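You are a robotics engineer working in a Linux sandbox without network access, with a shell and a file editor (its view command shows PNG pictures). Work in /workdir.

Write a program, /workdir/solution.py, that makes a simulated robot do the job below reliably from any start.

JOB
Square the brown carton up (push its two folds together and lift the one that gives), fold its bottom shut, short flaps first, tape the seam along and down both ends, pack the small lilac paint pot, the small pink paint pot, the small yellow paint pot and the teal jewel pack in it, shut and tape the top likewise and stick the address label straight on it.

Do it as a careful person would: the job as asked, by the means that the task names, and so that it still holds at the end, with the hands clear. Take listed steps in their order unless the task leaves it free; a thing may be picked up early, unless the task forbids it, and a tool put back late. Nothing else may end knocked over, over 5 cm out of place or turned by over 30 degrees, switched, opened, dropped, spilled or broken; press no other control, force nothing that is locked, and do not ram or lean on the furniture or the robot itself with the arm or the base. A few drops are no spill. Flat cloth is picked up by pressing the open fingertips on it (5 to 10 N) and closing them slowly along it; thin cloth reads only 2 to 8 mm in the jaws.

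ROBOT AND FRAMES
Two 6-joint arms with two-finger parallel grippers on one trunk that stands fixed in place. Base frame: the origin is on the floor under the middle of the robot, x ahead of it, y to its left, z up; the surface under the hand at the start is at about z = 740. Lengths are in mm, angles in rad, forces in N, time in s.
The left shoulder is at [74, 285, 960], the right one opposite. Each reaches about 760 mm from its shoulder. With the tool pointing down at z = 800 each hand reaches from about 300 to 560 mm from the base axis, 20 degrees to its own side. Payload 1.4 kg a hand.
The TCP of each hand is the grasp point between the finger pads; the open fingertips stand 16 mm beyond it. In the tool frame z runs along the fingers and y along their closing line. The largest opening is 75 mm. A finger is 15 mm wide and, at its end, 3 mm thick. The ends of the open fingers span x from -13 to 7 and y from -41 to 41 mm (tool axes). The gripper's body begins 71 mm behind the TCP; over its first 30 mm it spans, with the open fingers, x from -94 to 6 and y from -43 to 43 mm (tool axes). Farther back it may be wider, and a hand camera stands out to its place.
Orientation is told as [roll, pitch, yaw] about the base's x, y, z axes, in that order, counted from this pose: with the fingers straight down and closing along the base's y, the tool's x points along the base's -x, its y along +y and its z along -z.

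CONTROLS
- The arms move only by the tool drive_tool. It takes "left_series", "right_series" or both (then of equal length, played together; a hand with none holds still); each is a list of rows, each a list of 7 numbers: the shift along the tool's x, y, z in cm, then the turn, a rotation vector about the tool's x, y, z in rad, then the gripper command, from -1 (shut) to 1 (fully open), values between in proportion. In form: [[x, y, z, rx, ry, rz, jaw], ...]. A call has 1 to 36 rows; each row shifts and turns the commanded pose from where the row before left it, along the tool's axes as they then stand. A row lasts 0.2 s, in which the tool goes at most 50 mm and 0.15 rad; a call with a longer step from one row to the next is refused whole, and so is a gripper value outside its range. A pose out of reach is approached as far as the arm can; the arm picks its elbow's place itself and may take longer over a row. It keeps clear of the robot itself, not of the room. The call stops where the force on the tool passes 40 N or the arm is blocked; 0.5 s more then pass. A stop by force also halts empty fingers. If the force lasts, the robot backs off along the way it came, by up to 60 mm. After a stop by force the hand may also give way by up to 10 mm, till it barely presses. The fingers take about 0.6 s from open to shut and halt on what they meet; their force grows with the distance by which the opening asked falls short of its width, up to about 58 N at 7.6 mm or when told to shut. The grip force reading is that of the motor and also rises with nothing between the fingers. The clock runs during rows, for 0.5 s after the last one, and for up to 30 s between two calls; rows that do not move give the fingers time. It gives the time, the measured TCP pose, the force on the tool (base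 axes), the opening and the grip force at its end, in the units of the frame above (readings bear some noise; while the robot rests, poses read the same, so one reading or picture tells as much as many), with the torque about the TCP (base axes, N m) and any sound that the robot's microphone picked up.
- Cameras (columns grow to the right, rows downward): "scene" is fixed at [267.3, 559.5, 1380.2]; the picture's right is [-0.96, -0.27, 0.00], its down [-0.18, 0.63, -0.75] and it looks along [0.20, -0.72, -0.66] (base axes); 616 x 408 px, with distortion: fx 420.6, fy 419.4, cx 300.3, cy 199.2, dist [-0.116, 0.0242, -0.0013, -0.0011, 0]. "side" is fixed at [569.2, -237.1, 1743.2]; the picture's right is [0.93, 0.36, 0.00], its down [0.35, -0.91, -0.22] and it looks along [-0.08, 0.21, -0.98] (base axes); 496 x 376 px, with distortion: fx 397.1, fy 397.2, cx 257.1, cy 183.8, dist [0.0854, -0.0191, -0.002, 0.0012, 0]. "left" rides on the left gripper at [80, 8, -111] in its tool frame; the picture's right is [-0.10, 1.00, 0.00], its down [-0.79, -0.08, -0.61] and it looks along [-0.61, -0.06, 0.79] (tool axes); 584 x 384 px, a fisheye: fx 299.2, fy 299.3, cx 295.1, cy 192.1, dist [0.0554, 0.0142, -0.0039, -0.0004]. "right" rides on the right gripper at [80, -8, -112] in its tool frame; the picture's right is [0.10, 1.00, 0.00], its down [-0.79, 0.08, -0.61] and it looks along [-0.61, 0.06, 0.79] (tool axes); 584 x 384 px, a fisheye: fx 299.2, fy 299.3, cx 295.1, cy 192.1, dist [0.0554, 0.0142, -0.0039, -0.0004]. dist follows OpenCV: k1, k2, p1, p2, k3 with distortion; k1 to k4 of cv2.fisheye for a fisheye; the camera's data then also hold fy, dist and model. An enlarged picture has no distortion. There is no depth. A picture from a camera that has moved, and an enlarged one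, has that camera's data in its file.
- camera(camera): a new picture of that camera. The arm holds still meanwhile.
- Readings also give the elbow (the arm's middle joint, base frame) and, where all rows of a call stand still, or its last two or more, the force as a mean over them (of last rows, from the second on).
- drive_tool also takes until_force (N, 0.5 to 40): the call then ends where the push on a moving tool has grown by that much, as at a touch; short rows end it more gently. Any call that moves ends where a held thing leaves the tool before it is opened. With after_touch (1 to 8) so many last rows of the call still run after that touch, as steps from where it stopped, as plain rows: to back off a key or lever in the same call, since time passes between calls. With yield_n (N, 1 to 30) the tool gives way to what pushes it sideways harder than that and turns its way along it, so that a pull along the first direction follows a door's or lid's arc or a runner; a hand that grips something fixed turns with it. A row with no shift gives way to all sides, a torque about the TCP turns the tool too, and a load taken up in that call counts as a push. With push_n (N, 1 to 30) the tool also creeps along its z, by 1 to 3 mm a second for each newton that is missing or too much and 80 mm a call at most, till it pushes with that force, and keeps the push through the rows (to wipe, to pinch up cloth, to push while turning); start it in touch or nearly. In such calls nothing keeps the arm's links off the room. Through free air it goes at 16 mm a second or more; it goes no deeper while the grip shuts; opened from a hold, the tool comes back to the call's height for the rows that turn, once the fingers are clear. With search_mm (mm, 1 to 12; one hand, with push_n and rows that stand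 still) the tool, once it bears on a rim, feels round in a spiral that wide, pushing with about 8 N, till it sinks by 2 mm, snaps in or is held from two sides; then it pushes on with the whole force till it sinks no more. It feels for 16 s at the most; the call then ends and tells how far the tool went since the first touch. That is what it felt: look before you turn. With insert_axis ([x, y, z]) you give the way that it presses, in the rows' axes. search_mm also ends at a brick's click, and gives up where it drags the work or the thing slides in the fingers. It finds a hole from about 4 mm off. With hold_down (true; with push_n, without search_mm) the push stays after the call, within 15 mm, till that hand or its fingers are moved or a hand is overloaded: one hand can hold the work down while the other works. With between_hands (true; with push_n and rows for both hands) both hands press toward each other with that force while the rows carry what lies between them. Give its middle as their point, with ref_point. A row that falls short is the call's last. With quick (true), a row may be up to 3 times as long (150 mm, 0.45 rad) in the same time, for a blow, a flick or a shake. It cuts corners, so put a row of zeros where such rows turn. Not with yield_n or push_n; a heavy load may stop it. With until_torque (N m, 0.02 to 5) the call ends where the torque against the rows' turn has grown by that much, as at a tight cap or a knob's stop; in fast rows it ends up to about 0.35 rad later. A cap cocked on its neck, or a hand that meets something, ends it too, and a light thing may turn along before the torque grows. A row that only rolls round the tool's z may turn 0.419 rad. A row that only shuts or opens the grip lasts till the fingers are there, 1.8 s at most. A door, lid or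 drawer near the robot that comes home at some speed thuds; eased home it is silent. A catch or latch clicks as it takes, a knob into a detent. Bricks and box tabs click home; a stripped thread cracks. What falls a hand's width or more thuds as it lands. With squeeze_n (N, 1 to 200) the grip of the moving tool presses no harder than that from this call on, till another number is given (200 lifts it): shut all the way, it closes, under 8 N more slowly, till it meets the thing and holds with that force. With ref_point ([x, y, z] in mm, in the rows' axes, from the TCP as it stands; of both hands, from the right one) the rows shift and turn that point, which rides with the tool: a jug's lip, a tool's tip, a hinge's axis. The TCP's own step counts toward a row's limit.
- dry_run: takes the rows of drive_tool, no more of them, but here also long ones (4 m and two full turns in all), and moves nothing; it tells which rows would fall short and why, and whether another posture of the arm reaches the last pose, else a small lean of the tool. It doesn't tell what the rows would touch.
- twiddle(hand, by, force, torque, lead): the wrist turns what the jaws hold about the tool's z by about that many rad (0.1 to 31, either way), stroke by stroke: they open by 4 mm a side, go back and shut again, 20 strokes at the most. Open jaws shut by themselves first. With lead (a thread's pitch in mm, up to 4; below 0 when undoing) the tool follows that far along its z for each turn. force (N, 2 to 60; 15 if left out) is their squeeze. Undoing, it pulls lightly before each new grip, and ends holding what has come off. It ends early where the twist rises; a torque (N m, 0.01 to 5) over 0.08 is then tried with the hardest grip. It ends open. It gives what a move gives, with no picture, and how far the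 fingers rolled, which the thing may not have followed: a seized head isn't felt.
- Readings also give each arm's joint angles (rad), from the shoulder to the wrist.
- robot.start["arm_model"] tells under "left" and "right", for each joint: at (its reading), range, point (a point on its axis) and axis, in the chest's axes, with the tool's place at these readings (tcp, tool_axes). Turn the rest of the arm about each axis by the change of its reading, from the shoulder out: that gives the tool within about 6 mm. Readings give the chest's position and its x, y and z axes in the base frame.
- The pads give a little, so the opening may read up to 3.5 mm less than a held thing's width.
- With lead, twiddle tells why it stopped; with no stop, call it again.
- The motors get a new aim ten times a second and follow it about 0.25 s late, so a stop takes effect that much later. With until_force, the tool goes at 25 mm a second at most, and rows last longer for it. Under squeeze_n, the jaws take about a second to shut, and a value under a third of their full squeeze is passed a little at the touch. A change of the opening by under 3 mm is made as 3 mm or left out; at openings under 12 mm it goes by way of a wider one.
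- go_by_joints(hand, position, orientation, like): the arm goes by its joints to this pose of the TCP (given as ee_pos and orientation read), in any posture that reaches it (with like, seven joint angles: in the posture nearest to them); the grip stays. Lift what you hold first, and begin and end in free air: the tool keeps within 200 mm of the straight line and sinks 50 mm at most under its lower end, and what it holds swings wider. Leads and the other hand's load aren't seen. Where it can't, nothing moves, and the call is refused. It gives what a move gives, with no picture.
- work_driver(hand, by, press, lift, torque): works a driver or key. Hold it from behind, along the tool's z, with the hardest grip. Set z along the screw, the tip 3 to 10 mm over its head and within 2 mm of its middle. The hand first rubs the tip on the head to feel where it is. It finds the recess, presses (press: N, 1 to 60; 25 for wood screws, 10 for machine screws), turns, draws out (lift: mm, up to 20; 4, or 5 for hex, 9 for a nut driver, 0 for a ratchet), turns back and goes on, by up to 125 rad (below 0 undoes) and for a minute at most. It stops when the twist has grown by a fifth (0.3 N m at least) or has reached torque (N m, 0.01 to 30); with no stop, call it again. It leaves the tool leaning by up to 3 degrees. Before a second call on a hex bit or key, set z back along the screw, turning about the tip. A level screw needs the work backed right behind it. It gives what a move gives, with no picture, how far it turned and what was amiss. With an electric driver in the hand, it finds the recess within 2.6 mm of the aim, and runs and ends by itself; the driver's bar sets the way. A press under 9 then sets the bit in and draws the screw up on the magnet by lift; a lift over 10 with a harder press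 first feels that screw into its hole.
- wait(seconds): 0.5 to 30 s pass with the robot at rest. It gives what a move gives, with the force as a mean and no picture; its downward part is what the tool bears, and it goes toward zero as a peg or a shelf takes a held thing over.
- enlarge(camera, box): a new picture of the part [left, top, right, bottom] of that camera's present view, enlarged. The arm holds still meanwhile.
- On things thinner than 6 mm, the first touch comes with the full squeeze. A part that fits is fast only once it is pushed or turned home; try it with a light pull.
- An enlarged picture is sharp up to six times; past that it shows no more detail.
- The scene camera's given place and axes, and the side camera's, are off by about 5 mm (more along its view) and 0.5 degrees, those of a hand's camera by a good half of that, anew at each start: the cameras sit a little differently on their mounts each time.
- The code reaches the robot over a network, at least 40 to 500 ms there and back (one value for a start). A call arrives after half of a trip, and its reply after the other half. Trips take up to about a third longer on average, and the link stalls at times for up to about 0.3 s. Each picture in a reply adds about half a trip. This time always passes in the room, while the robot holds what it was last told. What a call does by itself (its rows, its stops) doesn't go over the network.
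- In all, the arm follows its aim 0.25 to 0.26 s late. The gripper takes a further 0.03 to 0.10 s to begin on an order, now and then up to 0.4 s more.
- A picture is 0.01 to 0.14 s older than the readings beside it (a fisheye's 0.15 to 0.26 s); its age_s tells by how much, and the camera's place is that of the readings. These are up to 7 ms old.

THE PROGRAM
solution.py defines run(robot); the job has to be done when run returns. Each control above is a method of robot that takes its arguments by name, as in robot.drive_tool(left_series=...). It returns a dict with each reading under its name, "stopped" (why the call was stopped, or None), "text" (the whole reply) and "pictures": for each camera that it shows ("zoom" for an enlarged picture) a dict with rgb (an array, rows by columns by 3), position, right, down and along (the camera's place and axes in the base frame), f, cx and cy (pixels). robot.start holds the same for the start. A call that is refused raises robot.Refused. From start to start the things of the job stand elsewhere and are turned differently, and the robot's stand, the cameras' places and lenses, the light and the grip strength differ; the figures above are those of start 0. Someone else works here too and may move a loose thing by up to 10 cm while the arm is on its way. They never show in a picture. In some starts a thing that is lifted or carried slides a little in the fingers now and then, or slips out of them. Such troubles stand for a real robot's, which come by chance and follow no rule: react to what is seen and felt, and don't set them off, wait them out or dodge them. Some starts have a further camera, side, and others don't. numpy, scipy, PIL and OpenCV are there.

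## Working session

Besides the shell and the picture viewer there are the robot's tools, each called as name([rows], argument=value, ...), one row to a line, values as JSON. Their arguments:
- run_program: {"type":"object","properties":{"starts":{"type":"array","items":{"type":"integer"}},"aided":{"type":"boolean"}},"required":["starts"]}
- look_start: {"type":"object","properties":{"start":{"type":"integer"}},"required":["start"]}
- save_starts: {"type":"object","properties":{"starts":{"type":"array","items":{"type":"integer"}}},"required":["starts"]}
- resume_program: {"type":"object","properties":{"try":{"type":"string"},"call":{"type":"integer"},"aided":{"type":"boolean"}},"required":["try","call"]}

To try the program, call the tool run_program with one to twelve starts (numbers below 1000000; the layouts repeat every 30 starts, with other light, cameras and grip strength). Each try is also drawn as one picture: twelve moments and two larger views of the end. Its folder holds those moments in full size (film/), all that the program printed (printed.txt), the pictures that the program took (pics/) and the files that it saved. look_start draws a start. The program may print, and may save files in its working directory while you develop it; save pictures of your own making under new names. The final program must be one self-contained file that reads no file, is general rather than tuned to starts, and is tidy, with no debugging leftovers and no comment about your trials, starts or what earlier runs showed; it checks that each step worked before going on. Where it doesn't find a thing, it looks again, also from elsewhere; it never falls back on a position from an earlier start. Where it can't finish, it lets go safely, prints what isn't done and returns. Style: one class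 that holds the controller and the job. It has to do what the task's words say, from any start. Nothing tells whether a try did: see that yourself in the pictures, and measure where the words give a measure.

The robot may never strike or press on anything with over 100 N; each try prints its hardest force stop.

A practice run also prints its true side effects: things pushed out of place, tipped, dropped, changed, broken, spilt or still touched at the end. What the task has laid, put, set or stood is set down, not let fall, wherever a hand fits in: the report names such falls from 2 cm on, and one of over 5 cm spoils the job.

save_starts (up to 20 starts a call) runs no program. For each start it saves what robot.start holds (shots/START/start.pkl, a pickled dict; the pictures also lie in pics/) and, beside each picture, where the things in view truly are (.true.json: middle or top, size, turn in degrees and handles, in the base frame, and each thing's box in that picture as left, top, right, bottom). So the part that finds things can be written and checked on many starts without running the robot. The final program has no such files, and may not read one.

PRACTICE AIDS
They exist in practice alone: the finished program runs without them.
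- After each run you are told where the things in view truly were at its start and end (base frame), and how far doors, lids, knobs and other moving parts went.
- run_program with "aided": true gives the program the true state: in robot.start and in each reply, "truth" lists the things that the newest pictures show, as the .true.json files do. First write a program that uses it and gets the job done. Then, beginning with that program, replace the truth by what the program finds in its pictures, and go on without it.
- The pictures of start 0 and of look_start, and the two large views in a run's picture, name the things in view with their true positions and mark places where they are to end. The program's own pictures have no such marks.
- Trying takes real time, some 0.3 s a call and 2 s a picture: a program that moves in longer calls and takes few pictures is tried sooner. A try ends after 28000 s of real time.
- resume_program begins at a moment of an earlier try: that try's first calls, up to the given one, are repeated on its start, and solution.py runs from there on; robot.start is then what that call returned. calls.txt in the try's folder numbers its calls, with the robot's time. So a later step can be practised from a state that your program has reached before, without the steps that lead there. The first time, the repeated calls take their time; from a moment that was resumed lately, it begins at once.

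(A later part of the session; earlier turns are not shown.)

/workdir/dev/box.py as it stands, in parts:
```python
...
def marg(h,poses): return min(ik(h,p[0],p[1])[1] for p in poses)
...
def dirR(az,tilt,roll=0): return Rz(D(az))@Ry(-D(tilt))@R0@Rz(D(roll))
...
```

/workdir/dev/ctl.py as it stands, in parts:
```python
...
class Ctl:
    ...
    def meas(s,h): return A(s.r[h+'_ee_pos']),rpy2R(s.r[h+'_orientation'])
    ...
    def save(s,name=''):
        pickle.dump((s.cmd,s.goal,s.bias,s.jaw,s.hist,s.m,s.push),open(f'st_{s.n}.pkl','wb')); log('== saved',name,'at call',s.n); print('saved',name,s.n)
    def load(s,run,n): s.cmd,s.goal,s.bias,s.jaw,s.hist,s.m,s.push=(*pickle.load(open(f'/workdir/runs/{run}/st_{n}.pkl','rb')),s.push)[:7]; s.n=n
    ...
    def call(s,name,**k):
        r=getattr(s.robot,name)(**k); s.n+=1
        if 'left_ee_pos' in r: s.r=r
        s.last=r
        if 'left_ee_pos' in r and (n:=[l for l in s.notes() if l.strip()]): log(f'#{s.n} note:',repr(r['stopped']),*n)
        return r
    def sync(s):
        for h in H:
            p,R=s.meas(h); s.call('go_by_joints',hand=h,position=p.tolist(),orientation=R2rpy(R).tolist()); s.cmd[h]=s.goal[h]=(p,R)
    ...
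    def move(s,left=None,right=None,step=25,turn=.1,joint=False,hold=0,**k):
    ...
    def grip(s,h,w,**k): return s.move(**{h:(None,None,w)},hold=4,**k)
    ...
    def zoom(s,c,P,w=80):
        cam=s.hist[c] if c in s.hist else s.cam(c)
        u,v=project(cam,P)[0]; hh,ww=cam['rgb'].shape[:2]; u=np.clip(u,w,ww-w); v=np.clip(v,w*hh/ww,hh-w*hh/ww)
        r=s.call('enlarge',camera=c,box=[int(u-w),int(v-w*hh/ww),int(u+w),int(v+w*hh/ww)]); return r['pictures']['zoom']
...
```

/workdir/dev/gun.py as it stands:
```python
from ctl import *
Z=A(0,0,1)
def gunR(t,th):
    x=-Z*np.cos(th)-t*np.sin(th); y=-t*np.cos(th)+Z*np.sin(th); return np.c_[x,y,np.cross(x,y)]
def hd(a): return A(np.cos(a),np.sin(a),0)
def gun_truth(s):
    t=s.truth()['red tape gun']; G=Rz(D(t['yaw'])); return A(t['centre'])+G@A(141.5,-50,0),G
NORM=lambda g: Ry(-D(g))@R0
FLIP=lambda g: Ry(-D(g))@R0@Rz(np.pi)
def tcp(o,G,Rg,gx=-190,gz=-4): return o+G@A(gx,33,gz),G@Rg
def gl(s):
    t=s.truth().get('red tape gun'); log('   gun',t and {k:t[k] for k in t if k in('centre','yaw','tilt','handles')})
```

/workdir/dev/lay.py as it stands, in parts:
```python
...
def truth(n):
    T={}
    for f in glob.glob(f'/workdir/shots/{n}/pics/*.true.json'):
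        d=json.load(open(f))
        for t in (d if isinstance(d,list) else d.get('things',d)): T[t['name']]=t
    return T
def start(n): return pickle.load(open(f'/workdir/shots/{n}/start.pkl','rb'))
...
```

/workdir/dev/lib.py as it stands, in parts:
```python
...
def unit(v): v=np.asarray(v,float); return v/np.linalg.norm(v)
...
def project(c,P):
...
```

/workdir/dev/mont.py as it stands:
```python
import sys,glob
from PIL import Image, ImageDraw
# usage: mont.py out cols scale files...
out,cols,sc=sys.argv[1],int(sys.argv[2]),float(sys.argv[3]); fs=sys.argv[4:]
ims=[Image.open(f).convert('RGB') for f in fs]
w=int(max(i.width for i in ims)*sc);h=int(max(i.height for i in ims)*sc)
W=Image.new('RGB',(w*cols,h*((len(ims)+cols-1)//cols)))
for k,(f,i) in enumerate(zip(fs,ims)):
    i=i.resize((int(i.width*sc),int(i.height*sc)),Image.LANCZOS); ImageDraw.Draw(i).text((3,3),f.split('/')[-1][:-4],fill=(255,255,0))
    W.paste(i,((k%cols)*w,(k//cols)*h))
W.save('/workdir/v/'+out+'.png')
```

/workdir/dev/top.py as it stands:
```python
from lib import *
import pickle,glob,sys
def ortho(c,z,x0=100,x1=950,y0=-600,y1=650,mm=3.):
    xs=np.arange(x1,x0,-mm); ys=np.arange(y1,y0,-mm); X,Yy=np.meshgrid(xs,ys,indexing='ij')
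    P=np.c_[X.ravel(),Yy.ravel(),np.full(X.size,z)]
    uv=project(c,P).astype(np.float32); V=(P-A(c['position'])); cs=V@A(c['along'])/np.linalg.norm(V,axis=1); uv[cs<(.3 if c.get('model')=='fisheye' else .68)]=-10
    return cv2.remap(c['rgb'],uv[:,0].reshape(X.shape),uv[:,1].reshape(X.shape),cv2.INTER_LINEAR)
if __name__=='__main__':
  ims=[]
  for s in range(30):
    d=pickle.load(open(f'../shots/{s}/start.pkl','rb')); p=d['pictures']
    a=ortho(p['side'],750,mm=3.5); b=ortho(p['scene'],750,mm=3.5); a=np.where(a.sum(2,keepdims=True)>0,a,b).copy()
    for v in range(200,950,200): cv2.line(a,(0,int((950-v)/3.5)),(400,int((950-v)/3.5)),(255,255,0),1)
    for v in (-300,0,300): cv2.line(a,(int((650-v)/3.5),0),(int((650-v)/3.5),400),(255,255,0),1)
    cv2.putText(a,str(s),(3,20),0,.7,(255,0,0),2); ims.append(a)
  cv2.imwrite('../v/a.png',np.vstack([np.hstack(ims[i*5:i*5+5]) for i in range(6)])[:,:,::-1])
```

View /workdir/v/a.png

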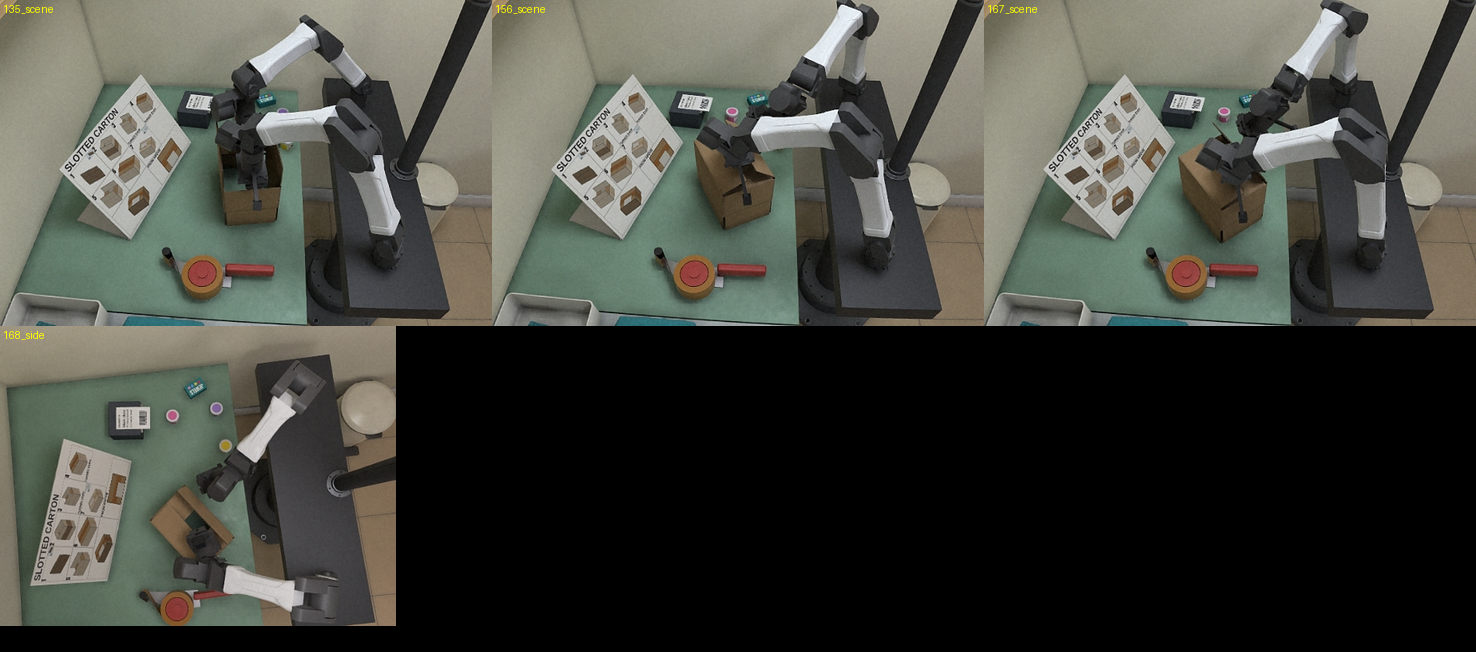

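```bash
cd /workdir/dev && sed -i 's/mm=3.5/mm=4./g; s#/3.5#/4#g' top.py && python3 top.py && python3 - <<'E'
from lay import *
print([n for n in range(30) if 'side' not in start(n)['pictures']])
for n in range(30):
    T=truth(n); g=T.get('red tape gun'); t=T.get('brown carton inside'); f=T.get('label feeder')
    print(n,t and (t['top'][:2],t['yaw']),g and (g['centre'][:2],g['yaw']),f and (f['centre'][:2],f['yaw']),[T[k]['centre'][:2] for k in T if 'pot' in k or 'pack' in k])
E
```

```text
[]
0 ([407.0, 101.0], -92.0) None None [[462.0, -262.0], [363.0, -410.0], [531.0, -185.0], [364.0, -325.0]]
1 ([476.0, 52.0], -119.0) ([392.0, 268.0], 14.0) None [[593.0, -219.0], [360.0, -230.0], [394.0, -416.0], [297.0, -333.0]]
2 ([348.0, 5.0], -90.0) None ([442.0, -426.0], -96.0) [[235.0, -481.0], [315.0, -388.0], [335.0, -298.0], [221.0, -327.0]]
3 ([419.0, 6.0], -74.0) None ([621.0, -359.0], -57.0) [[311.0, -366.0], [309.0, -106.0], [409.0, -323.0], [489.0, -413.0]]
4 ([419.0, 93.0], -25.0) None None [[756.0, -102.0], [520.0, -124.0], [607.0, -240.0], [704.0, -155.0]]
5 ([453.0, 53.0], -98.0) None ([580.0, -294.0], -83.0) [[520.0, -411.0], [468.0, -244.0], [339.0, -269.0], [257.0, -114.0]]
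6 ([392.0, 151.0], -31.0) ([274.0, 373.0], 53.0) None [[619.0, -125.0], [710.0, -63.0], [661.0, -215.0], [533.0, -152.0]]
7 ([448.0, 55.0], -90.0) None ([536.0, -280.0], -84.0) [[399.0, -348.0], [651.0, -298.0], [521.0, -483.0], [347.0, -464.0]]
8 ([382.0, 25.0], -79.0) None ([563.0, -327.0], -97.0) [[389.0, -259.0], [260.0, -296.0], [266.0, -145.0], [436.0, -356.0]]
9 ([408.0, 10.0], -104.0) None None [[574.0, -399.0], [415.0, -318.0], [251.0, -391.0], [292.0, -300.0]]
10 ([480.0, 20.0], -82.0) ([537.0, 264.0], 10.0) None [[468.0, -292.0], [399.0, -383.0], [388.0, -279.0], [579.0, -412.0]]
11 ([346.0, -12.0], -53.0) None ([565.0, -339.0], -99.0) [[276.0, -183.0], [287.0, -400.0], [436.0, -459.0], [400.0, -367.0]]
12 ([393.0, 184.0], -38.0) ([277.0, 383.0], 54.0) None [[605.0, -66.0], [467.0, -82.0], [756.0, -78.0], [653.0, -182.0]]
13 ([454.0, 118.0], -119.0) None None [[339.0, -236.0], [615.0, -149.0], [430.0, -349.0], [346.0, -377.0]]
14 ([384.0, 179.0], -45.0) ([264.0, 354.0], 55.0) None [[641.0, 3.0], [621.0, -259.0], [716.0, -121.0], [532.0, -160.0]]
15 ([253.0, 384.0], -43.0) None None [[522.0, 222.0], [722.0, 110.0], [487.0, 136.0], [614.0, 128.0]]
16 ([466.0, 65.0], -112.0) None ([617.0, -255.0], -85.0) [[494.0, -273.0], [413.0, -282.0], [321.0, -279.0], [357.0, -395.0]]
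17 ([489.0, 66.0], -121.0) None None [[303.0, -196.0], [589.0, -221.0], [415.0, -444.0], [365.0, -359.0]]
18 ([465.0, -15.0], -100.0) ([481.0, 215.0], 8.0) ([522.0, -455.0], -97.0) [[370.0, -329.0], [297.0, -229.0], [472.0, -331.0], [389.0, -432.0]]
19 ([472.0, 99.0], -88.0) None ([633.0, -235.0], -99.0) [[349.0, -116.0], [490.0, -359.0], [417.0, -242.0], [385.0, -327.0]]
20 ([423.0, 115.0], -95.0) None None [[425.0, -227.0], [504.0, -353.0], [345.0, -191.0], [366.0, -338.0]]
21 ([384.0, 179.0], -45.0) ([264.0, 354.0], 55.0) None [[644.0, -261.0], [723.0, -94.0], [608.0, -55.0], [601.0, -195.0]]
22 ([362.0, -59.0], -81.0) ([387.0, 277.0], 8.0) None [[291.0, -332.0], [391.0, -459.0], [410.0, -371.0], [271.0, -424.0]]
23 ([458.0, 48.0], -85.0) ([502.0, 270.0], 10.0) None [[349.0, -264.0], [428.0, -306.0], [345.0, -174.0], [411.0, -447.0]]
24 ([368.0, 19.0], -72.0) None ([627.0, -314.0], -96.0) [[312.0, -321.0], [469.0, -315.0], [297.0, -185.0], [377.0, -411.0]]
25 ([347.0, -23.0], -69.0) None ([526.0, -334.0], -115.0) [[301.0, -415.0], [399.0, -348.0], [221.0, -325.0], [221.0, -170.0]]
26 ([487.0, 67.0], -101.0) ([490.0, 311.0], 9.0) ([596.0, -289.0], -72.0) [[312.0, -198.0], [341.0, -278.0], [445.0, -415.0], [447.0, -280.0]]
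27 ([398.0, 105.0], -90.0) None None [[447.0, -185.0], [348.0, -185.0], [462.0, -385.0], [263.0, -328.0]]
28 ([429.0, 117.0], -123.0) None None [[423.0, -235.0], [470.0, -329.0], [339.0, -266.0], [376.0, -395.0]]
29 ([395.0, 58.0], -35.0) None ([577.0, -350.0], -124.0) [[412.0, -192.0], [415.0, -384.0], [399.0, -291.0], [312.0, -306.0]]
```

View /workdir/v/a.png

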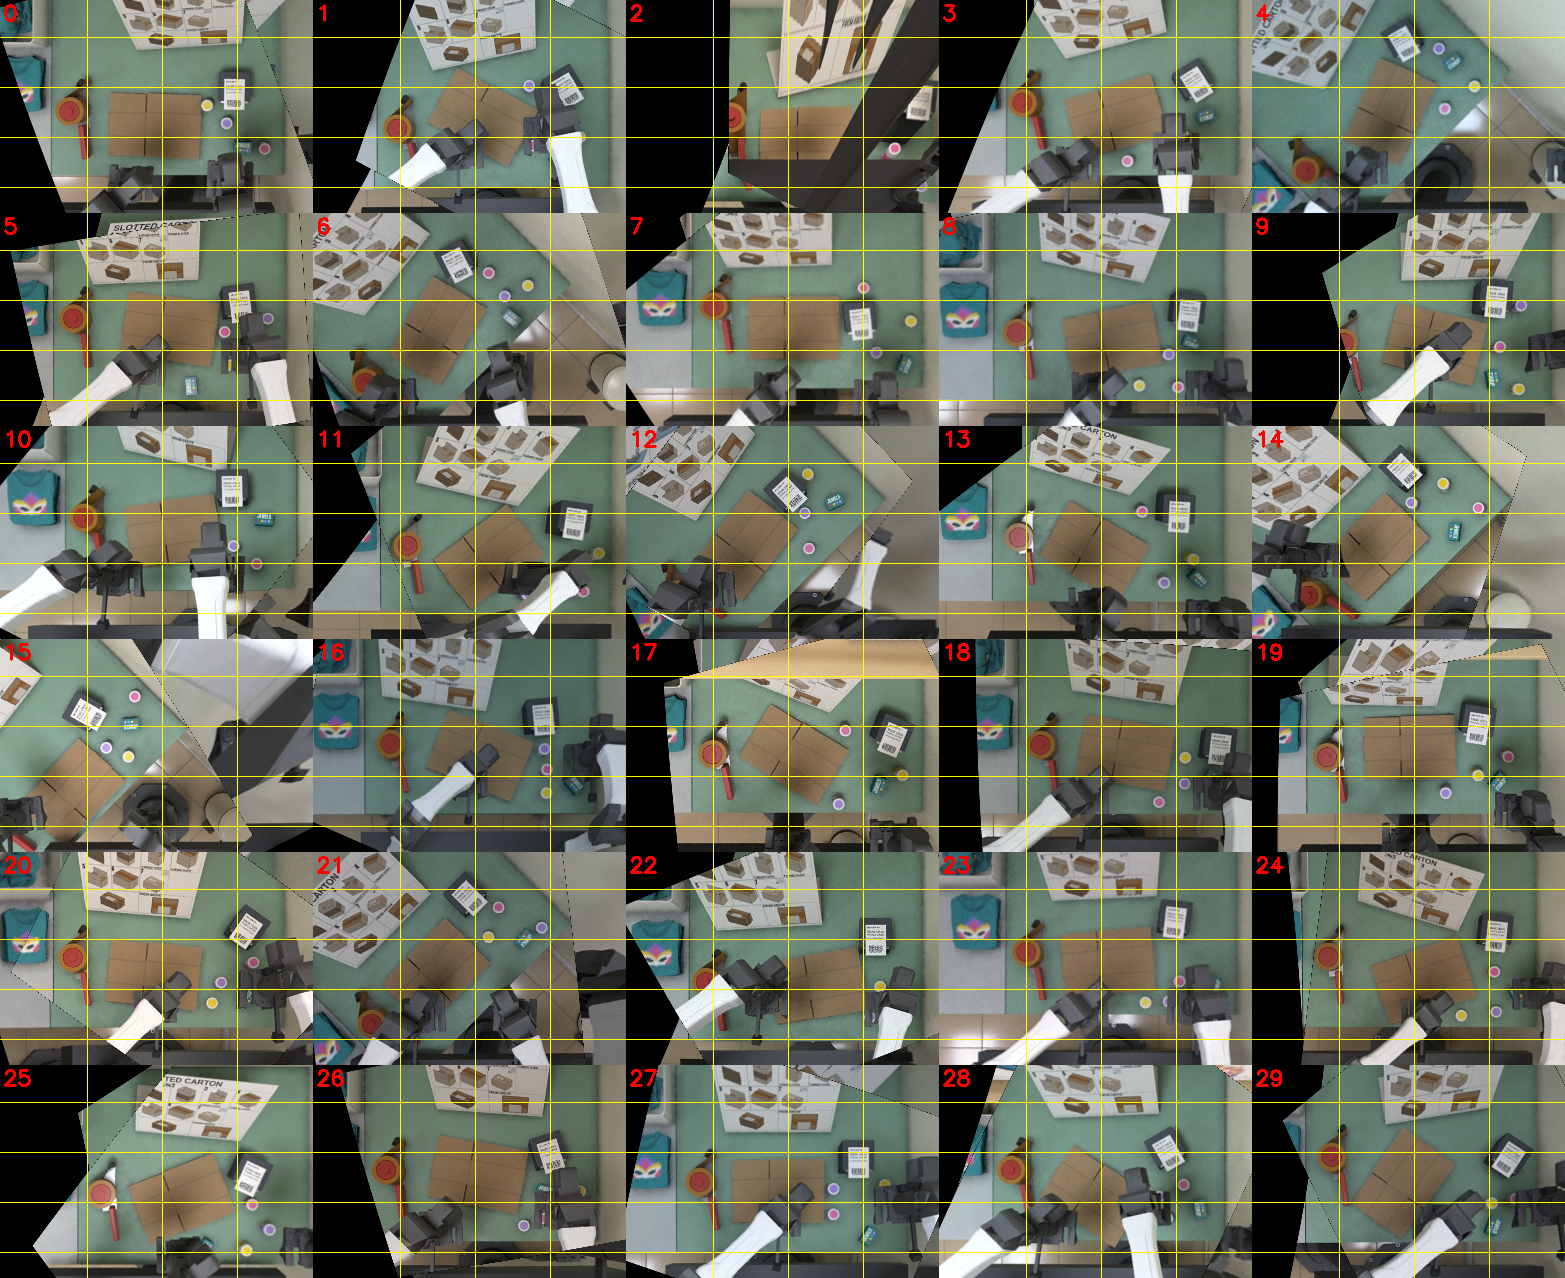

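```bash
cd /tmp; cat > a.py <<'E'
import sys; sys.path.insert(0,'/workdir/dev')
from box import *
def path(c,psi,top,th0=5,th1=55,thc=35):
    t=hd(D(psi)); o=A(c[0],c[1],top)
    P=[(-150,-50,th0),(-126,-50,th0),(-126,0,th0),(-110,12,th0+10),(0,12,30),(112,12,th1),(126,0,th1),(126,-50,th1),(126,-55,thc)]
    return [(o+t*u+Z*z,gunR(t,D(th))) for u,z,th in P]
for name,G in (('flip',FLIP),('norm',NORM)):
  print(name)
  for c in ((380,0),(420,0),(460,0),(400,60),(450,60),(430,120)):
    row=[]
    for psi in (-15,0,15,30,45,60,90,120,135,150):
        best=max((min(marg('left',[tcp(o,g,G(ga),-185) for o,g in path(c,psi,top)]) for top in (919,848)),ga) for ga in (-15,0,15,30,45))
        row.append(f'{psi}:{best[0]:.2f}/{best[1]}' if best[0]>-.1 else '-')
    print(c,*row)
print('pick flipped: min gun yaw rel. by gamma')
for p in ((290,215),(330,250),(380,300),(270,270)):
    print(p,[(ga,[y for y in range(-120,121,10) if ik('left',A(*p,775),Rz(D(y))@FLIP(ga))[1]>.08 and y>0][:1]) for ga in (-15,0,15,30,45)])
E
python3 a.py
```

```text
flip
(380, 0) - - 15:0.24/0 30:0.37/0 45:0.48/15 60:0.62/15 90:0.02/15 - - -
(420, 0) - - 15:-0.09/0 30:0.42/0 45:0.48/15 60:0.67/15 90:0.17/15 - - -
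(460, 0) - - - 30:0.22/0 45:0.48/0 60:0.68/15 90:0.21/15 - - -
(400, 60) - - 15:0.13/0 30:0.22/0 45:0.37/0 60:0.51/15 90:0.33/30 - - -
(450, 60) - - - 30:0.30/0 45:0.42/0 60:0.55/15 90:0.34/15 - - -
(430, 120) - - - 30:0.14/0 45:0.27/15 60:0.41/15 90:0.55/30 - - -
norm
(380, 0) - - - - - - - - - -
(420, 0) - - - - - - - - - -
(460, 0) - - - - - - - - - -
(400, 60) - - - - - - - - - -
(450, 60) - - - - - - - - - -
(430, 120) - - - - - - - - - -
pick flipped: min gun yaw rel. by gamma
(290, 215) [(-15, [50]), (0, [40]), (15, [30]), (30, [30]), (45, [20])]
(330, 250) [(-15, [60]), (0, [50]), (15, [50]), (30, [40]), (45, [40])]
(380, 300) [(-15, [70]), (0, [60]), (15, [60]), (30, [50]), (45, [50])]
(270, 270) [(-15, [60]), (0, [50]), (15, [40]), (30, [30]), (45, [30])]
```

```bash
cd /workdir
cat > solution.py <<'E'
import sys; sys.path.insert(0,'/workdir/dev')
from box import *
def run(robot):
    s=Ctl(robot); s.sync(); t0=time.time()
    c=A(s.hist['scene']['position']); P=A(380,170,1000)
    s.move(right=(A(280,-330,1020),R0),joint=True)
    v=unit(c-P-A(0,0,80)); best=[]
    for ax in (0,1):
        o=[]
        for az in range(-120,60,5):
            for tilt in range(20,95,5):
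                for roll in range(-110,111,5):
                    R=dirR(az,tilt,roll); a=abs(R[:,ax]@v)
                    if a>.995 and ik('left',P,R)[1]>.1: o.append((a,az,tilt,roll))
        best.append(max(o)[1:] if o else None)
    log(best)
    for b,jaws in zip(best,((75,0),(0,))):
        if b is None: continue
        for j in jaws:
            s.move(left=(P,dirR(*b),j),joint=True,hold=3); z=s.zoom('scene',P-dirR(*b)[:,2]*80,110); s.save()
            pickle.dump((z,s.meas('left'),s.r['left_joint angles']),open(f'z{s.n}.pkl','wb'))
    s.cam('left'); s.grip('left',75); s.cam('left')
    t1=time.time(); s.call('wait',seconds=30); log('real',t1-t0,time.time()-t1)
E
```

```text
(no output)
```

run_program(starts=[0,1,22,24])

```text
start 0: the program ran to its end; ended at 49 s after 13 calls; force stops 0; side effects: none; picture: runs/033_start0/film.png
truly, at the start (base frame, mm): brown carton middle [452.0, 99.0, 742.0], turned -92.0 degrees; small lilac paint pot middle [462.0, -262.0, 759.0], turned 104.0 degrees; brown carton inside top [407.0, 101.0, 818.0], turned -92.0 degrees; small pink paint pot middle [363.0, -410.0, 759.0], turned 37.0 degrees; small yellow paint pot middle [531.0, -185.0, 759.0], turned -12.0 degrees; teal jewel pack middle [364.0, -325.0, 753.0], turned -93.0 degrees; address label middle [574.0, -289.0, 815.0], turned -91.0 degrees; brown carton back bottom flap middle [358.0, -47.0, 751.0], turned to 0.0 degrees (shut 90.0, open 0.0); brown carton front bottom flap middle [363.0, 102.0, 742.0], turned to 0.0 degrees (shut 90.0, open 0.0); brown carton right bottom flap middle [361.0, -83.0, 744.0], turned to -0.0 degrees (shut 90.0, open 0.0); brown carton left bottom flap middle [368.0, 137.0, 748.0],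 turned to 0.0 degrees (shut 90.0, open 0.0); brown carton back wall middle [447.0, -50.0, 751.0], turned to 178.0 degrees (shut 90.0, open 0.0); brown carton left wall middle [453.0, 135.0, 748.0], turned to 2.0 degrees (shut 90.0, open 0.0); brown carton back top flap middle [536.0, -53.0, 751.0], turned to 0.0 degrees (shut 90.0, open 0.0); brown carton front top flap middle [541.0, 96.0, 742.0], turned to 0.0 degrees (shut 90.0, open 0.0); brown carton left top flap middle [538.0, 132.0, 748.0], turned to 0.0 degrees (shut 90.0, open 0.0)
truly, at the end (base frame, mm): brown carton middle [452.0, 99.0, 742.0], turned -92.0 degrees; small lilac paint pot middle [462.0, -262.0, 759.0], turned 104.0 degrees; brown carton inside top [407.0, 101.0, 818.0], turned -92.0 degrees; small pink paint pot middle [363.0, -410.0, 759.0], turned 37.0 degrees; small yellow paint pot middle [531.0, -185.0, 759.0], turned -12.0 degrees; teal jewel pack middle [364.0, -325.0, 753.0], turned -93.0 degrees; address label middle [574.0, -289.0, 815.0], turned -91.0 degrees; brown carton left bottom flap middle [368.0, 137.0, 748.0], turned to 0.0 degrees (shut 90.0, open 0.0); brown carton left wall middle [453.0, 135.0, 748.0], turned to 2.0 degrees (shut 90.0, open 0.0); brown carton front bottom flap middle [363.0, 102.0, 742.0], turned to 0.0 degrees (shut 90.0, open 0.0); brown carton left top flap middle [538.0, 132.0, 748.0], turned to 0.0 degrees (shut 90.0, open 0.0); red tape gun middle [473.0, 321.0, 769.0], turned 7.0 degrees; brown carton front top flap middle [541.0, 96.0, 742.0], turned to 0.0 degrees (shut 90.0, open 0.0); brown carton back bottom flap middle [358.0, -47.0, 751.0], turned to 0.0 degrees (shut 90.0, open 0.0); brown carton back wall middle [447.0, -50.0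, 751.0], turned to 178.0 degrees (shut 90.0, open 0.0); brown carton right bottom flap middle [361.0, -83.0, 744.0], turned to -0.0 degrees (shut 90.0, open 0.0)
truly, parts that move: brown carton back bottom flap turns from 90 (shut) to 0 (open) degrees: 0 at the start, 0 to 0 on the way, 0 at the end; brown carton front bottom flap turns from 90 (shut) to 0 (open) degrees: 0 at the start, 0 to 0 on the way, 0 at the end; brown carton right bottom flap turns from 90 (shut) to 0 (open) degrees: -0 at the start, -0 to -0 on the way, -0 at the end; brown carton left bottom flap turns from 90 (shut) to 0 (open) degrees: 0 at the start, 0 to 0 on the way, 0 at the end; brown carton back wall turns from 90 (shut) to 0 (open) degrees: 178 at the start, 178 to 178 on the way, 178 at the end; brown carton left wall turns from 90 (shut) to 0 (open) degrees: 2 at the start, 2 to 2 on the way, 2 at the end; brown carton back top flap turns from 90 (shut) to 0 (open) degrees: 0 at the start, 0 to 0 on the way, 0 at the end; brown carton front top flap turns from 90 (shut) to 0 (open) degrees: 0 at the start, 0 to 0 on the way, 0 at the end
saved  5
saved  7
saved  9

start 1: the program ran to its end; ended at 49 s after 13 calls; force stops 0; side effects: none; picture: runs/033_start1/film.png
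truly, at the start (base frame, mm): brown carton middle [515.0, 31.0, 742.0], turned -119.0 degrees; small lilac paint pot middle [593.0, -219.0, 759.0], turned 5.0 degrees; brown carton inside top [476.0, 52.0, 818.0], turned -119.0 degrees; small pink paint pot middle [360.0, -230.0, 759.0], turned -63.0 degrees; small yellow paint pot middle [394.0, -416.0, 759.0], turned 32.0 degrees; teal jewel pack middle [297.0, -333.0, 753.0], turned 39.0 degrees; address label middle [562.0, -359.0, 815.0], turned -59.0 degrees; brown carton back bottom flap middle [365.0, -58.0, 751.0], turned to 0.0 degrees (shut 90.0, open 0.0); brown carton right bottom flap middle [352.0, -91.0, 744.0], turned to -0.0 degrees (shut 90.0, open 0.0); brown carton front bottom flap middle [437.0, 73.0, 742.0], turned to 0.0 degrees (shut 90.0, open 0.0); brown carton back wall middle [443.0, -101.0, 751.0], turned to 178.0 degrees (shut 90.0, open 0.0); brown carton right wall middle [426.0, -132.0, 744.0], turned to 2.0 degrees (shut 90.0, open 0.0); brown carton left bottom flap middle [458.0, 102.0, 748.0], turned to 0.0 degrees (shut 90.0, open 0.0); brown carton left wall middle [532.0, 61.0, 748.0], turned to 2.0 degrees (shut 90.0, open 0.0); brown carton back top flap middle [521.0, -143.0, 751.0], turned to 0.0 degrees (shut 90.0, open 0.0); red tape gun middle [392.0, 268.0, 769.0], turned 14.0 degrees
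truly, at the end (base frame, mm): brown carton middle [515.0, 31.0, 742.0], turned -119.0 degrees; small lilac paint pot middle [593.0, -219.0, 759.0], turned 5.0 degrees; brown carton inside top [476.0, 52.0, 818.0], turned -119.0 degrees; small pink paint pot middle [360.0, -230.0, 759.0], turned -63.0 degrees; small yellow paint pot middle [394.0, -416.0, 759.0], turned 32.0 degrees; teal jewel pack middle [297.0, -333.0, 753.0], turned 39.0 degrees; address label middle [562.0, -359.0, 815.0], turned -59.0 degrees; red tape gun middle [392.0, 268.0, 769.0], turned 14.0 degrees; brown carton left bottom flap middle [458.0, 102.0, 748.0], turned to 0.0 degrees (shut 90.0, open 0.0); brown carton front bottom flap middle [437.0, 73.0, 742.0], turned to 0.0 degrees (shut 90.0, open 0.0); brown carton left wall middle [532.0, 61.0, 748.0], turned to 2.0 degrees (shut 90.0, open 0.0); brown carton back bottom flap middle [365.0, -58.0, 751.0], turned to 0.0 degrees (shut 90.0, open 0.0); brown carton right bottom flap middle [352.0, -91.0, 744.0], turned to -0.0 degrees (shut 90.0, open 0.0); brown carton left top flap middle [607.0, 21.0, 748.0], turned to 0.0 degrees (shut 90.0, open 0.0); brown carton right wall middle [426.0, -132.0, 744.0], turned to 2.0 degrees (shut 90.0, open 0.0); brown carton back wall middle [443.0, -101.0, 751.0], turned to 178.0 degrees (shut 90.0, open 0.0)
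truly, parts that move: brown carton back bottom flap turns from 90 (shut) to 0 (open) degrees: 0 at the start, 0 to 0 on the way, 0 at the end; brown carton right bottom flap turns from 90 (shut) to 0 (open) degrees: -0 at the start, -0 to -0 on the way, -0 at the end; brown carton front bottom flap turns from 90 (shut) to 0 (open) degrees: 0 at the start, 0 to 0 on the way, 0 at the end; brown carton back wall turns from 90 (shut) to 0 (open) degrees: 178 at the start, 178 to 178 on the way, 178 at the end; brown carton right wall turns from 90 (shut) to 0 (open) degrees: 2 at the start, 2 to 2 on the way, 2 at the end; brown carton left bottom flap turns from 90 (shut) to 0 (open) degrees: 0 at the start, 0 to 0 on the way, 0 at the end; brown carton left wall turns from 90 (shut) to 0 (open) degrees: 2 at the start, 2 to 2 on the way, 2 at the end; brown carton back top flap turns from 90 (shut) to 0 (open) degrees: 0 at the start, 0 to 0 on the way, 0 at the end
saved  5
saved  7
saved  9

start 22: the program ran to its end; ended at 49 s after 13 calls; force stops 0; side effects: none; picture: runs/033_start22/film.png
truly, at the start (base frame, mm): brown carton middle [406.0, -51.0, 742.0], turned -81.0 degrees; small lilac paint pot middle [291.0, -332.0, 759.0], turned 138.0 degrees; brown carton inside top [362.0, -59.0, 818.0], turned -81.0 degrees; small pink paint pot middle [391.0, -459.0, 759.0], turned -128.0 degrees; small yellow paint pot middle [410.0, -371.0, 759.0], turned 48.0 degrees; teal jewel pack middle [271.0, -424.0, 753.0], turned -109.0 degrees; address label middle [574.0, -350.0, 815.0], turned -90.0 degrees; brown carton left bottom flap middle [316.0, -30.0, 748.0], turned to 0.0 degrees (shut 90.0, open 0.0); brown carton front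 bottom flap middle [318.0, -66.0, 742.0], turned to 0.0 degrees (shut 90.0, open 0.0); brown carton left wall middle [400.0, -17.0, 748.0], turned to 2.0 degrees (shut 90.0, open 0.0); brown carton back bottom flap middle [342.0, -214.0, 751.0], turned to 0.0 degrees (shut 90.0, open 0.0); brown carton left top flap middle [484.0, -3.0, 748.0], turned to 0.0 degrees (shut 90.0, open 0.0); brown carton front top flap middle [493.0, -37.0, 742.0], turned to 0.0 degrees (shut 90.0, open 0.0); brown carton back wall middle [430.0, -199.0, 751.0], turned to 178.0 degrees (shut 90.0, open 0.0); brown carton back top flap middle [517.0, -185.0, 751.0], turned to 0.0 degrees (shut 90.0, open 0.0); red tape gun middle [387.0, 277.0, 769.0], turned 8.0 degrees
truly, at the end (base frame, mm): brown carton middle [406.0, -51.0, 742.0], turned -81.0 degrees; small lilac paint pot middle [291.0, -332.0, 759.0], turned 138.0 degrees; brown carton inside top [362.0, -59.0, 818.0], turned -81.0 degrees; small pink paint pot middle [391.0, -459.0, 759.0], turned -128.0 degrees; small yellow paint pot middle [410.0, -371.0, 759.0], turned 48.0 degrees; teal jewel pack middle [271.0, -424.0, 753.0], turned -109.0 degrees; address label middle [574.0, -350.0, 815.0], turned -90.0 degrees; red tape gun middle [387.0, 277.0, 769.0], turned 8.0 degrees; brown carton back bottom flap middle [342.0, -214.0, 751.0], turned to 0.0 degrees (shut 90.0, open 0.0); brown carton left wall middle [400.0, -17.0, 748.0], turned to 2.0 degrees (shut 90.0, open 0.0); brown carton left top flap middle [484.0, -3.0, 748.0], turned to 0.0 degrees (shut 90.0, open 0.0); brown carton left bottom flap middle [316.0, -30.0, 748.0], turned to 0.0 degrees (shut 90.0, open 0.0); brown carton back wall middle [430.0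, -199.0, 751.0], turned to 178.0 degrees (shut 90.0, open 0.0); brown carton front top flap middle [493.0, -37.0, 742.0], turned to 0.0 degrees (shut 90.0, open 0.0); brown carton front bottom flap middle [318.0, -66.0, 742.0], turned to 0.0 degrees (shut 90.0, open 0.0); brown carton back top flap middle [517.0, -185.0, 751.0], turned to 0.0 degrees (shut 90.0, open 0.0)
truly, parts that move: brown carton left bottom flap turns from 90 (shut) to 0 (open) degrees: 0 at the start, 0 to 0 on the way, 0 at the end; brown carton front bottom flap turns from 90 (shut) to 0 (open) degrees: 0 at the start, 0 to 0 on the way, 0 at the end; brown carton left wall turns from 90 (shut) to 0 (open) degrees: 2 at the start, 2 to 2 on the way, 2 at the end; brown carton back bottom flap turns from 90 (shut) to 0 (open) degrees: 0 at the start, 0 to 0 on the way, 0 at the end; brown carton left top flap turns from 90 (shut) to 0 (open) degrees: 0 at the start, 0 to 0 on the way, 0 at the end; brown carton front top flap turns from 90 (shut) to 0 (open) degrees: 0 at the start, 0 to 0 on the way, 0 at the end; brown carton back wall turns from 90 (shut) to 0 (open) degrees: 178 at the start, 178 to 178 on the way, 178 at the end; brown carton back top flap turns from 90 (shut) to 0 (open) degrees: 0 at the start, 0 to 0 on the way, 0 at the end
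saved  5
saved  7
saved  9

start 24: the program ran to its end; ended at 48 s after 13 calls; force stops 0; side effects: none; picture: runs/033_start24/film.png
truly, at the start (base frame, mm): brown carton middle [411.0, 33.0, 742.0], turned -72.0 degrees; small lilac paint pot middle [312.0, -321.0, 759.0], turned 157.0 degrees; brown carton inside top [368.0, 19.0, 818.0], turned -72.0 degrees; small pink paint pot middle [469.0, -315.0, 759.0], turned -79.0 degrees; small yellow paint pot middle [297.0, -185.0, 759.0], turned -104.0 degrees; teal jewel pack middle [377.0, -411.0, 753.0], turned 26.0 degrees; address label middle [601.0, -312.0, 815.0], turned -96.0 degrees; brown carton left bottom flap middle [319.0, 39.0, 748.0], turned to 0.0 degrees (shut 90.0, open 0.0); brown carton front bottom flap middle [326.0, 5.0, 742.0], turned to 0.0 degrees (shut 90.0, open 0.0); brown carton left wall middle [400.0, 66.0, 748.0], turned to 2.0 degrees (shut 90.0, open 0.0); brown carton back bottom flap middle [374.0, -138.0, 751.0], turned to 0.0 degrees (shut 90.0, open 0.0); brown carton right bottom flap middle [388.0, -170.0, 744.0], turned to -0.0 degrees (shut 90.0, open 0.0); brown carton back wall middle [458.0, -110.0, 751.0], turned to 178.0 degrees (shut 90.0, open 0.0); brown carton left top flap middle [480.0, 93.0, 748.0], turned to 0.0 degrees (shut 90.0, open 0.0); brown carton front top flap middle [495.0, 61.0, 742.0], turned to 0.0 degrees (shut 90.0, open 0.0); label feeder middle [627.0, -314.0, 777.0], turned -96.0 degrees
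truly, at the end (base frame, mm): brown carton middle [411.0, 33.0, 742.0], turned -72.0 degrees; small lilac paint pot middle [312.0, -321.0, 759.0], turned 157.0 degrees; brown carton inside top [368.0, 19.0, 818.0], turned -72.0 degrees; small pink paint pot middle [469.0, -315.0, 759.0], turned -79.0 degrees; small yellow paint pot middle [297.0, -185.0, 759.0], turned -104.0 degrees; teal jewel pack middle [377.0, -411.0, 753.0], turned 26.0 degrees; address label middle [601.0, -312.0, 815.0], turned -96.0 degrees; brown carton left wall middle [400.0, 66.0, 748.0], turned to 2.0 degrees (shut 90.0, open 0.0); brown carton left top flap middle [480.0, 93.0, 748.0], turned to 0.0 degrees (shut 90.0, open 0.0); brown carton left bottom flap middle [319.0, 39.0, 748.0], turned to 0.0 degrees (shut 90.0, open 0.0); brown carton front top flap middle [495.0, 61.0, 742.0], turned to 0.0 degrees (shut 90.0, open 0.0); red tape gun middle [492.0, 321.0, 769.0], turned 6.0 degrees; brown carton front bottom flap middle [326.0, 5.0, 742.0], turned to 0.0 degrees (shut 90.0, open 0.0); brown carton back bottom flap middle [374.0, -138.0, 751.0], turned to 0.0 degrees (shut 90.0, open 0.0); brown carton back wall middle [458.0, -110.0, 751.0], turned to 178.0 degrees (shut 90.0, open 0.0); brown carton back top flap middle [542.0, -82.0, 751.0], turned to 0.0 degrees (shut 90.0, open 0.0)
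truly, parts that move: brown carton left bottom flap turns from 90 (shut) to 0 (open) degrees: 0 at the start, 0 to 0 on the way, 0 at the end; brown carton front bottom flap turns from 90 (shut) to 0 (open) degrees: 0 at the start, 0 to 0 on the way, 0 at the end; brown carton left wall turns from 90 (shut) to 0 (open) degrees: 2 at the start, 2 to 2 on the way, 2 at the end; brown carton back bottom flap turns from 90 (shut) to 0 (open) degrees: 0 at the start, 0 to 0 on the way, 0 at the end; brown carton right bottom flap turns from 90 (shut) to 0 (open) degrees: -0 at the start, -0 to -0 on the way, -0 at the end; brown carton back wall turns from 90 (shut) to 0 (open) degrees: 178 at the start, 178 to 178 on the way, 178 at the end; brown carton left top flap turns from 90 (shut) to 0 (open) degrees: 0 at the start, 0 to 0 on the way, 0 at the end; brown carton front top flap turns from 90 (shut) to 0 (open) degrees: 0 at the start, 0 to 0 on the way, 0 at the end
saved  5
saved  7
saved  9
```

```bash
cd /workdir; for d in runs/03[3-6]*; do stat -c '%n %w %y' $d/log.txt | cut -c1-110; grep -v "^#\|^==" $d/log.txt; ls $d/*.pkl | tr '\n' ' '; done
```

```text
runs/033_start0/log.txt 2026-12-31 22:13:13.070973596 +0000 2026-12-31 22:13:56.529758584 +0000
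[(20, 85, -55), (35, 65, 40)]
real 19.691879510879517 22.419054985046387
runs/033_start0/st_5.pkl runs/033_start0/st_7.pkl runs/033_start0/st_9.pkl runs/033_start0/z5.pkl runs/033_start0/z7.pkl runs/033_start0/z9.pkl runs/033_start1/log.txt 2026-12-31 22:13:13.070973596 +0000 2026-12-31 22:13:54.758975354 +0000
[(10, 60, -10), (10, 60, 80)]
real 18.43074679374695 21.5241219997406
runs/033_start1/st_5.pkl runs/033_start1/st_7.pkl runs/033_start1/st_9.pkl runs/033_start1/z5.pkl runs/033_start1/z7.pkl runs/033_start1/z9.pkl runs/033_start22/log.txt 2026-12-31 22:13:13.574973617 +0000 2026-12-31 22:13:56.917136861 +0000
[(-15, 70, -50), (-15, 70, 40)]
real 19.053073406219482 22.896995067596436
runs/033_start22/st_5.pkl runs/033_start22/st_7.pkl runs/033_start22/st_9.pkl runs/033_start22/z5.pkl runs/033_start22/z7.pkl runs/033_start22/z9.pkl runs/033_start24/log.txt 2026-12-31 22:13:13.570973617 +0000 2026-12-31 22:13:57.086201222 +0000
[(30, 65, -35), (30, 65, 55)]
real 19.042941570281982 23.219893217086792
runs/033_start24/st_5.pkl runs/033_start24/st_7.pkl runs/033_start24/st_9.pkl runs/033_start24/z5.pkl runs/033_start24/z7.pkl runs/033_start24/z9.pkl 
```

```bash
cd /workdir/dev; cat > /tmp/g.py <<'E'
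import sys; sys.path.insert(0,'/workdir/dev')
from lib import *
import pickle
ims=[]
for n,ax in ((5,0),(7,0),(9,1)):
    z,(p,R),q=pickle.load(open(f'/workdir/runs/033_start22/z{n}.pkl','rb'))
    a=np.arange(-130,130,.5); b=np.arange(40,-260,-.5); U,V=np.meshgrid(a,b)
    T=np.zeros((U.size,3)); T[:,1-ax]=U.ravel(); T[:,2]=V.ravel()
    uv=project(z,p+T@R.T).astype(np.float32).reshape(*U.shape,2)
    im=cv2.remap(z['rgb'],uv[...,0],uv[...,1],cv2.INTER_LINEAR); im=(255*(im/255.)**.6).astype(np.uint8)
    for u in range(-120,121,40): cv2.line(im,((u+130)*2,0),((u+130)*2,600),(255,255,0),1); cv2.putText(im,str(u),((u+130)*2,12),0,.4,(255,0,0))
    for v in range(0,-250,-40): cv2.line(im,(0,(40-v)*2),(520,(40-v)*2),(255,255,0),1); cv2.putText(im,str(v),(0,(40-v)*2),0,.4,(255,0,0))
    ims.append(im)
cv2.imwrite('/workdir/v/a.png',np.hstack(ims)[:,:,::-1])
E
python3 /tmp/g.py; cd ..; python3 dev/mont.py z 2 1.0 $(ls runs/033_start22/pics/*left.png | tail -2)
```

```text
(no output)
```

View /workdir/v/a.png

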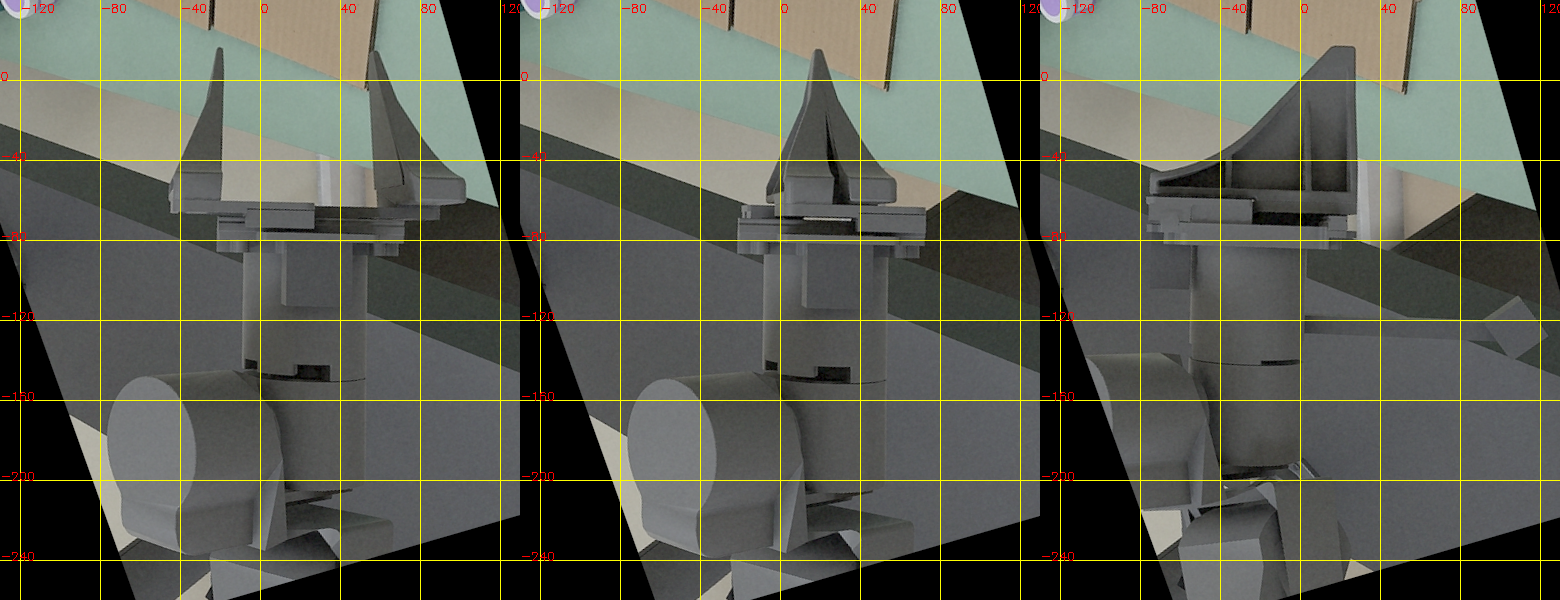

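View /workdir/v/z.png

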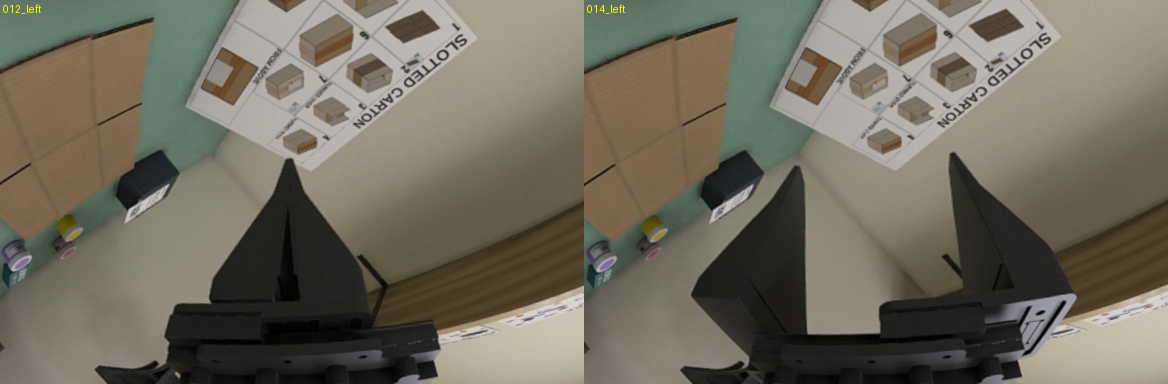

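```bash
cd /workdir
cat >> dev/box.py <<'E'
CORN=A([(-4,-2.5,16),(-4,2.5,16),(7,-2.5,16),(7,2.5,16)])
def support(R,n):
    d=CORN@(R.T@n); w=np.exp((d-d.max())/1.); return R@(w@CORN/w.sum())
def touch(P,R,n,F=0,d=0): return P-n*d-support(R,n),R,0,n*F
class Flap:
    def __init__(f,h,o,e,R,r=60): f.h,f.o,f.e,f.R,f.r=h,o,e,R,r
    def un(f,a): a=D(a); return f.e*np.sin(a)+Z*np.cos(a),f.e*np.cos(a)-Z*np.sin(a)
    def tip(f,a,F=0,d=0,r=None):
        u,n=f.un(a); return touch(f.o+u*(r or f.r),f.R(a) if callable(f.R) else f.R,n,F,d+2)
    def where(f,s):
        p,R=s.meas(f.h); a=45
        for _ in range(3):
            n=f.un(a)[1]; v=p+support(R,n)+2*n-f.o; a=np.degrees(np.arctan2(v@f.e,v[2]))
        return A(a,np.hypot(v@f.e,v[2]),v@np.cross(Z,f.e),-s.F(f.h)@n)
E
cd /tmp; cat > a.py <<'E'
import sys; sys.path.insert(0,'/workdir/dev')
from box import *
for psi in (30,40):
  c=A(420,0,0); t=hd(D(psi)); n=hd(D(psi+90)); print('psi',psi)
  print(' L pinch far',[(az,round(marg('left',[touch(c+t*114+Z*895,dirR(az,50),-t)]),2)) for az in (-90,-100,-110)])
  R=lambda az,ti:Flap('right',c-n*77+Z*917,n,dirR(az,ti))
  print(' R long',[(az,ti,round(marg('right',[R(az,ti).tip(a,d=d) for a,d in((0,30),(45,0),(90,0))]),2)) for az in (95,105,115) for ti in (40,50)])
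  for roll,tis in ((0,(70,80)),(90,(57,)),(-90,(57,))):
    for ti in tis:
      print(' bar',roll,ti,[(az,round(min(marg('right',[touch(c+t*u+n*20+Z*z,dirR(az,ti,roll),-Z) for u in (-40,90)]) for z in (848,919,980)),2)) for az in (75,85,95,105,115)])
E
python3 a.py | sed 's/np.float64//g'
```

```text
psi 30
 L pinch far [(-90, 0.54), (-100, 0.2), (-110, (-0.19))]
 R long [(95, 40, (0.18)), (95, 50, (0.26)), (105, 40, (-0.1)), (105, 50, (-0.1)), (115, 40, (-0.44)), (115, 50, (-0.51))]
 bar 0 70 [(75, (0.6)), (85, (0.59)), (95, (0.44)), (105, 0.12), (115, -0.46)]
 bar 0 80 [(75, (0.3)), (85, (0.48)), (95, (0.29)), (105, (0.16)), (115, -0.5)]
 bar 90 57 [(75, 0.74), (85, 0.41), (95, 0.02), (105, -0.41), (115, -0.84)]
 bar -90 57 [(75, (0.04)), (85, (-0.17)), (95, (-0.45)), (105, (-0.8)), (115, (-1.07))]
psi 40
 L pinch far [(-90, 0.66), (-100, (0.32)), (-110, (-0.23))]
 R long [(95, 40, (0.11)), (95, 50, (0.22)), (105, 40, (-0.29)), (105, 50, (-0.26)), (115, 40, (-0.41)), (115, 50, (-0.48))]
 bar 0 70 [(75, (0.59)), (85, (0.57)), (95, (0.42)), (105, 0.23), (115, -0.35)]
 bar 0 80 [(75, (0.31)), (85, (0.46)), (95, (0.28)), (105, (0.15)), (115, -0.34)]
 bar 90 57 [(75, (0.8)), (85, 0.48), (95, 0.1), (105, -0.32), (115, -0.75)]
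 bar -90 57 [(75, (0.04)), (85, (-0.19)), (95, (-0.49)), (105, (-0.83)), (115, (-1.04))]
```

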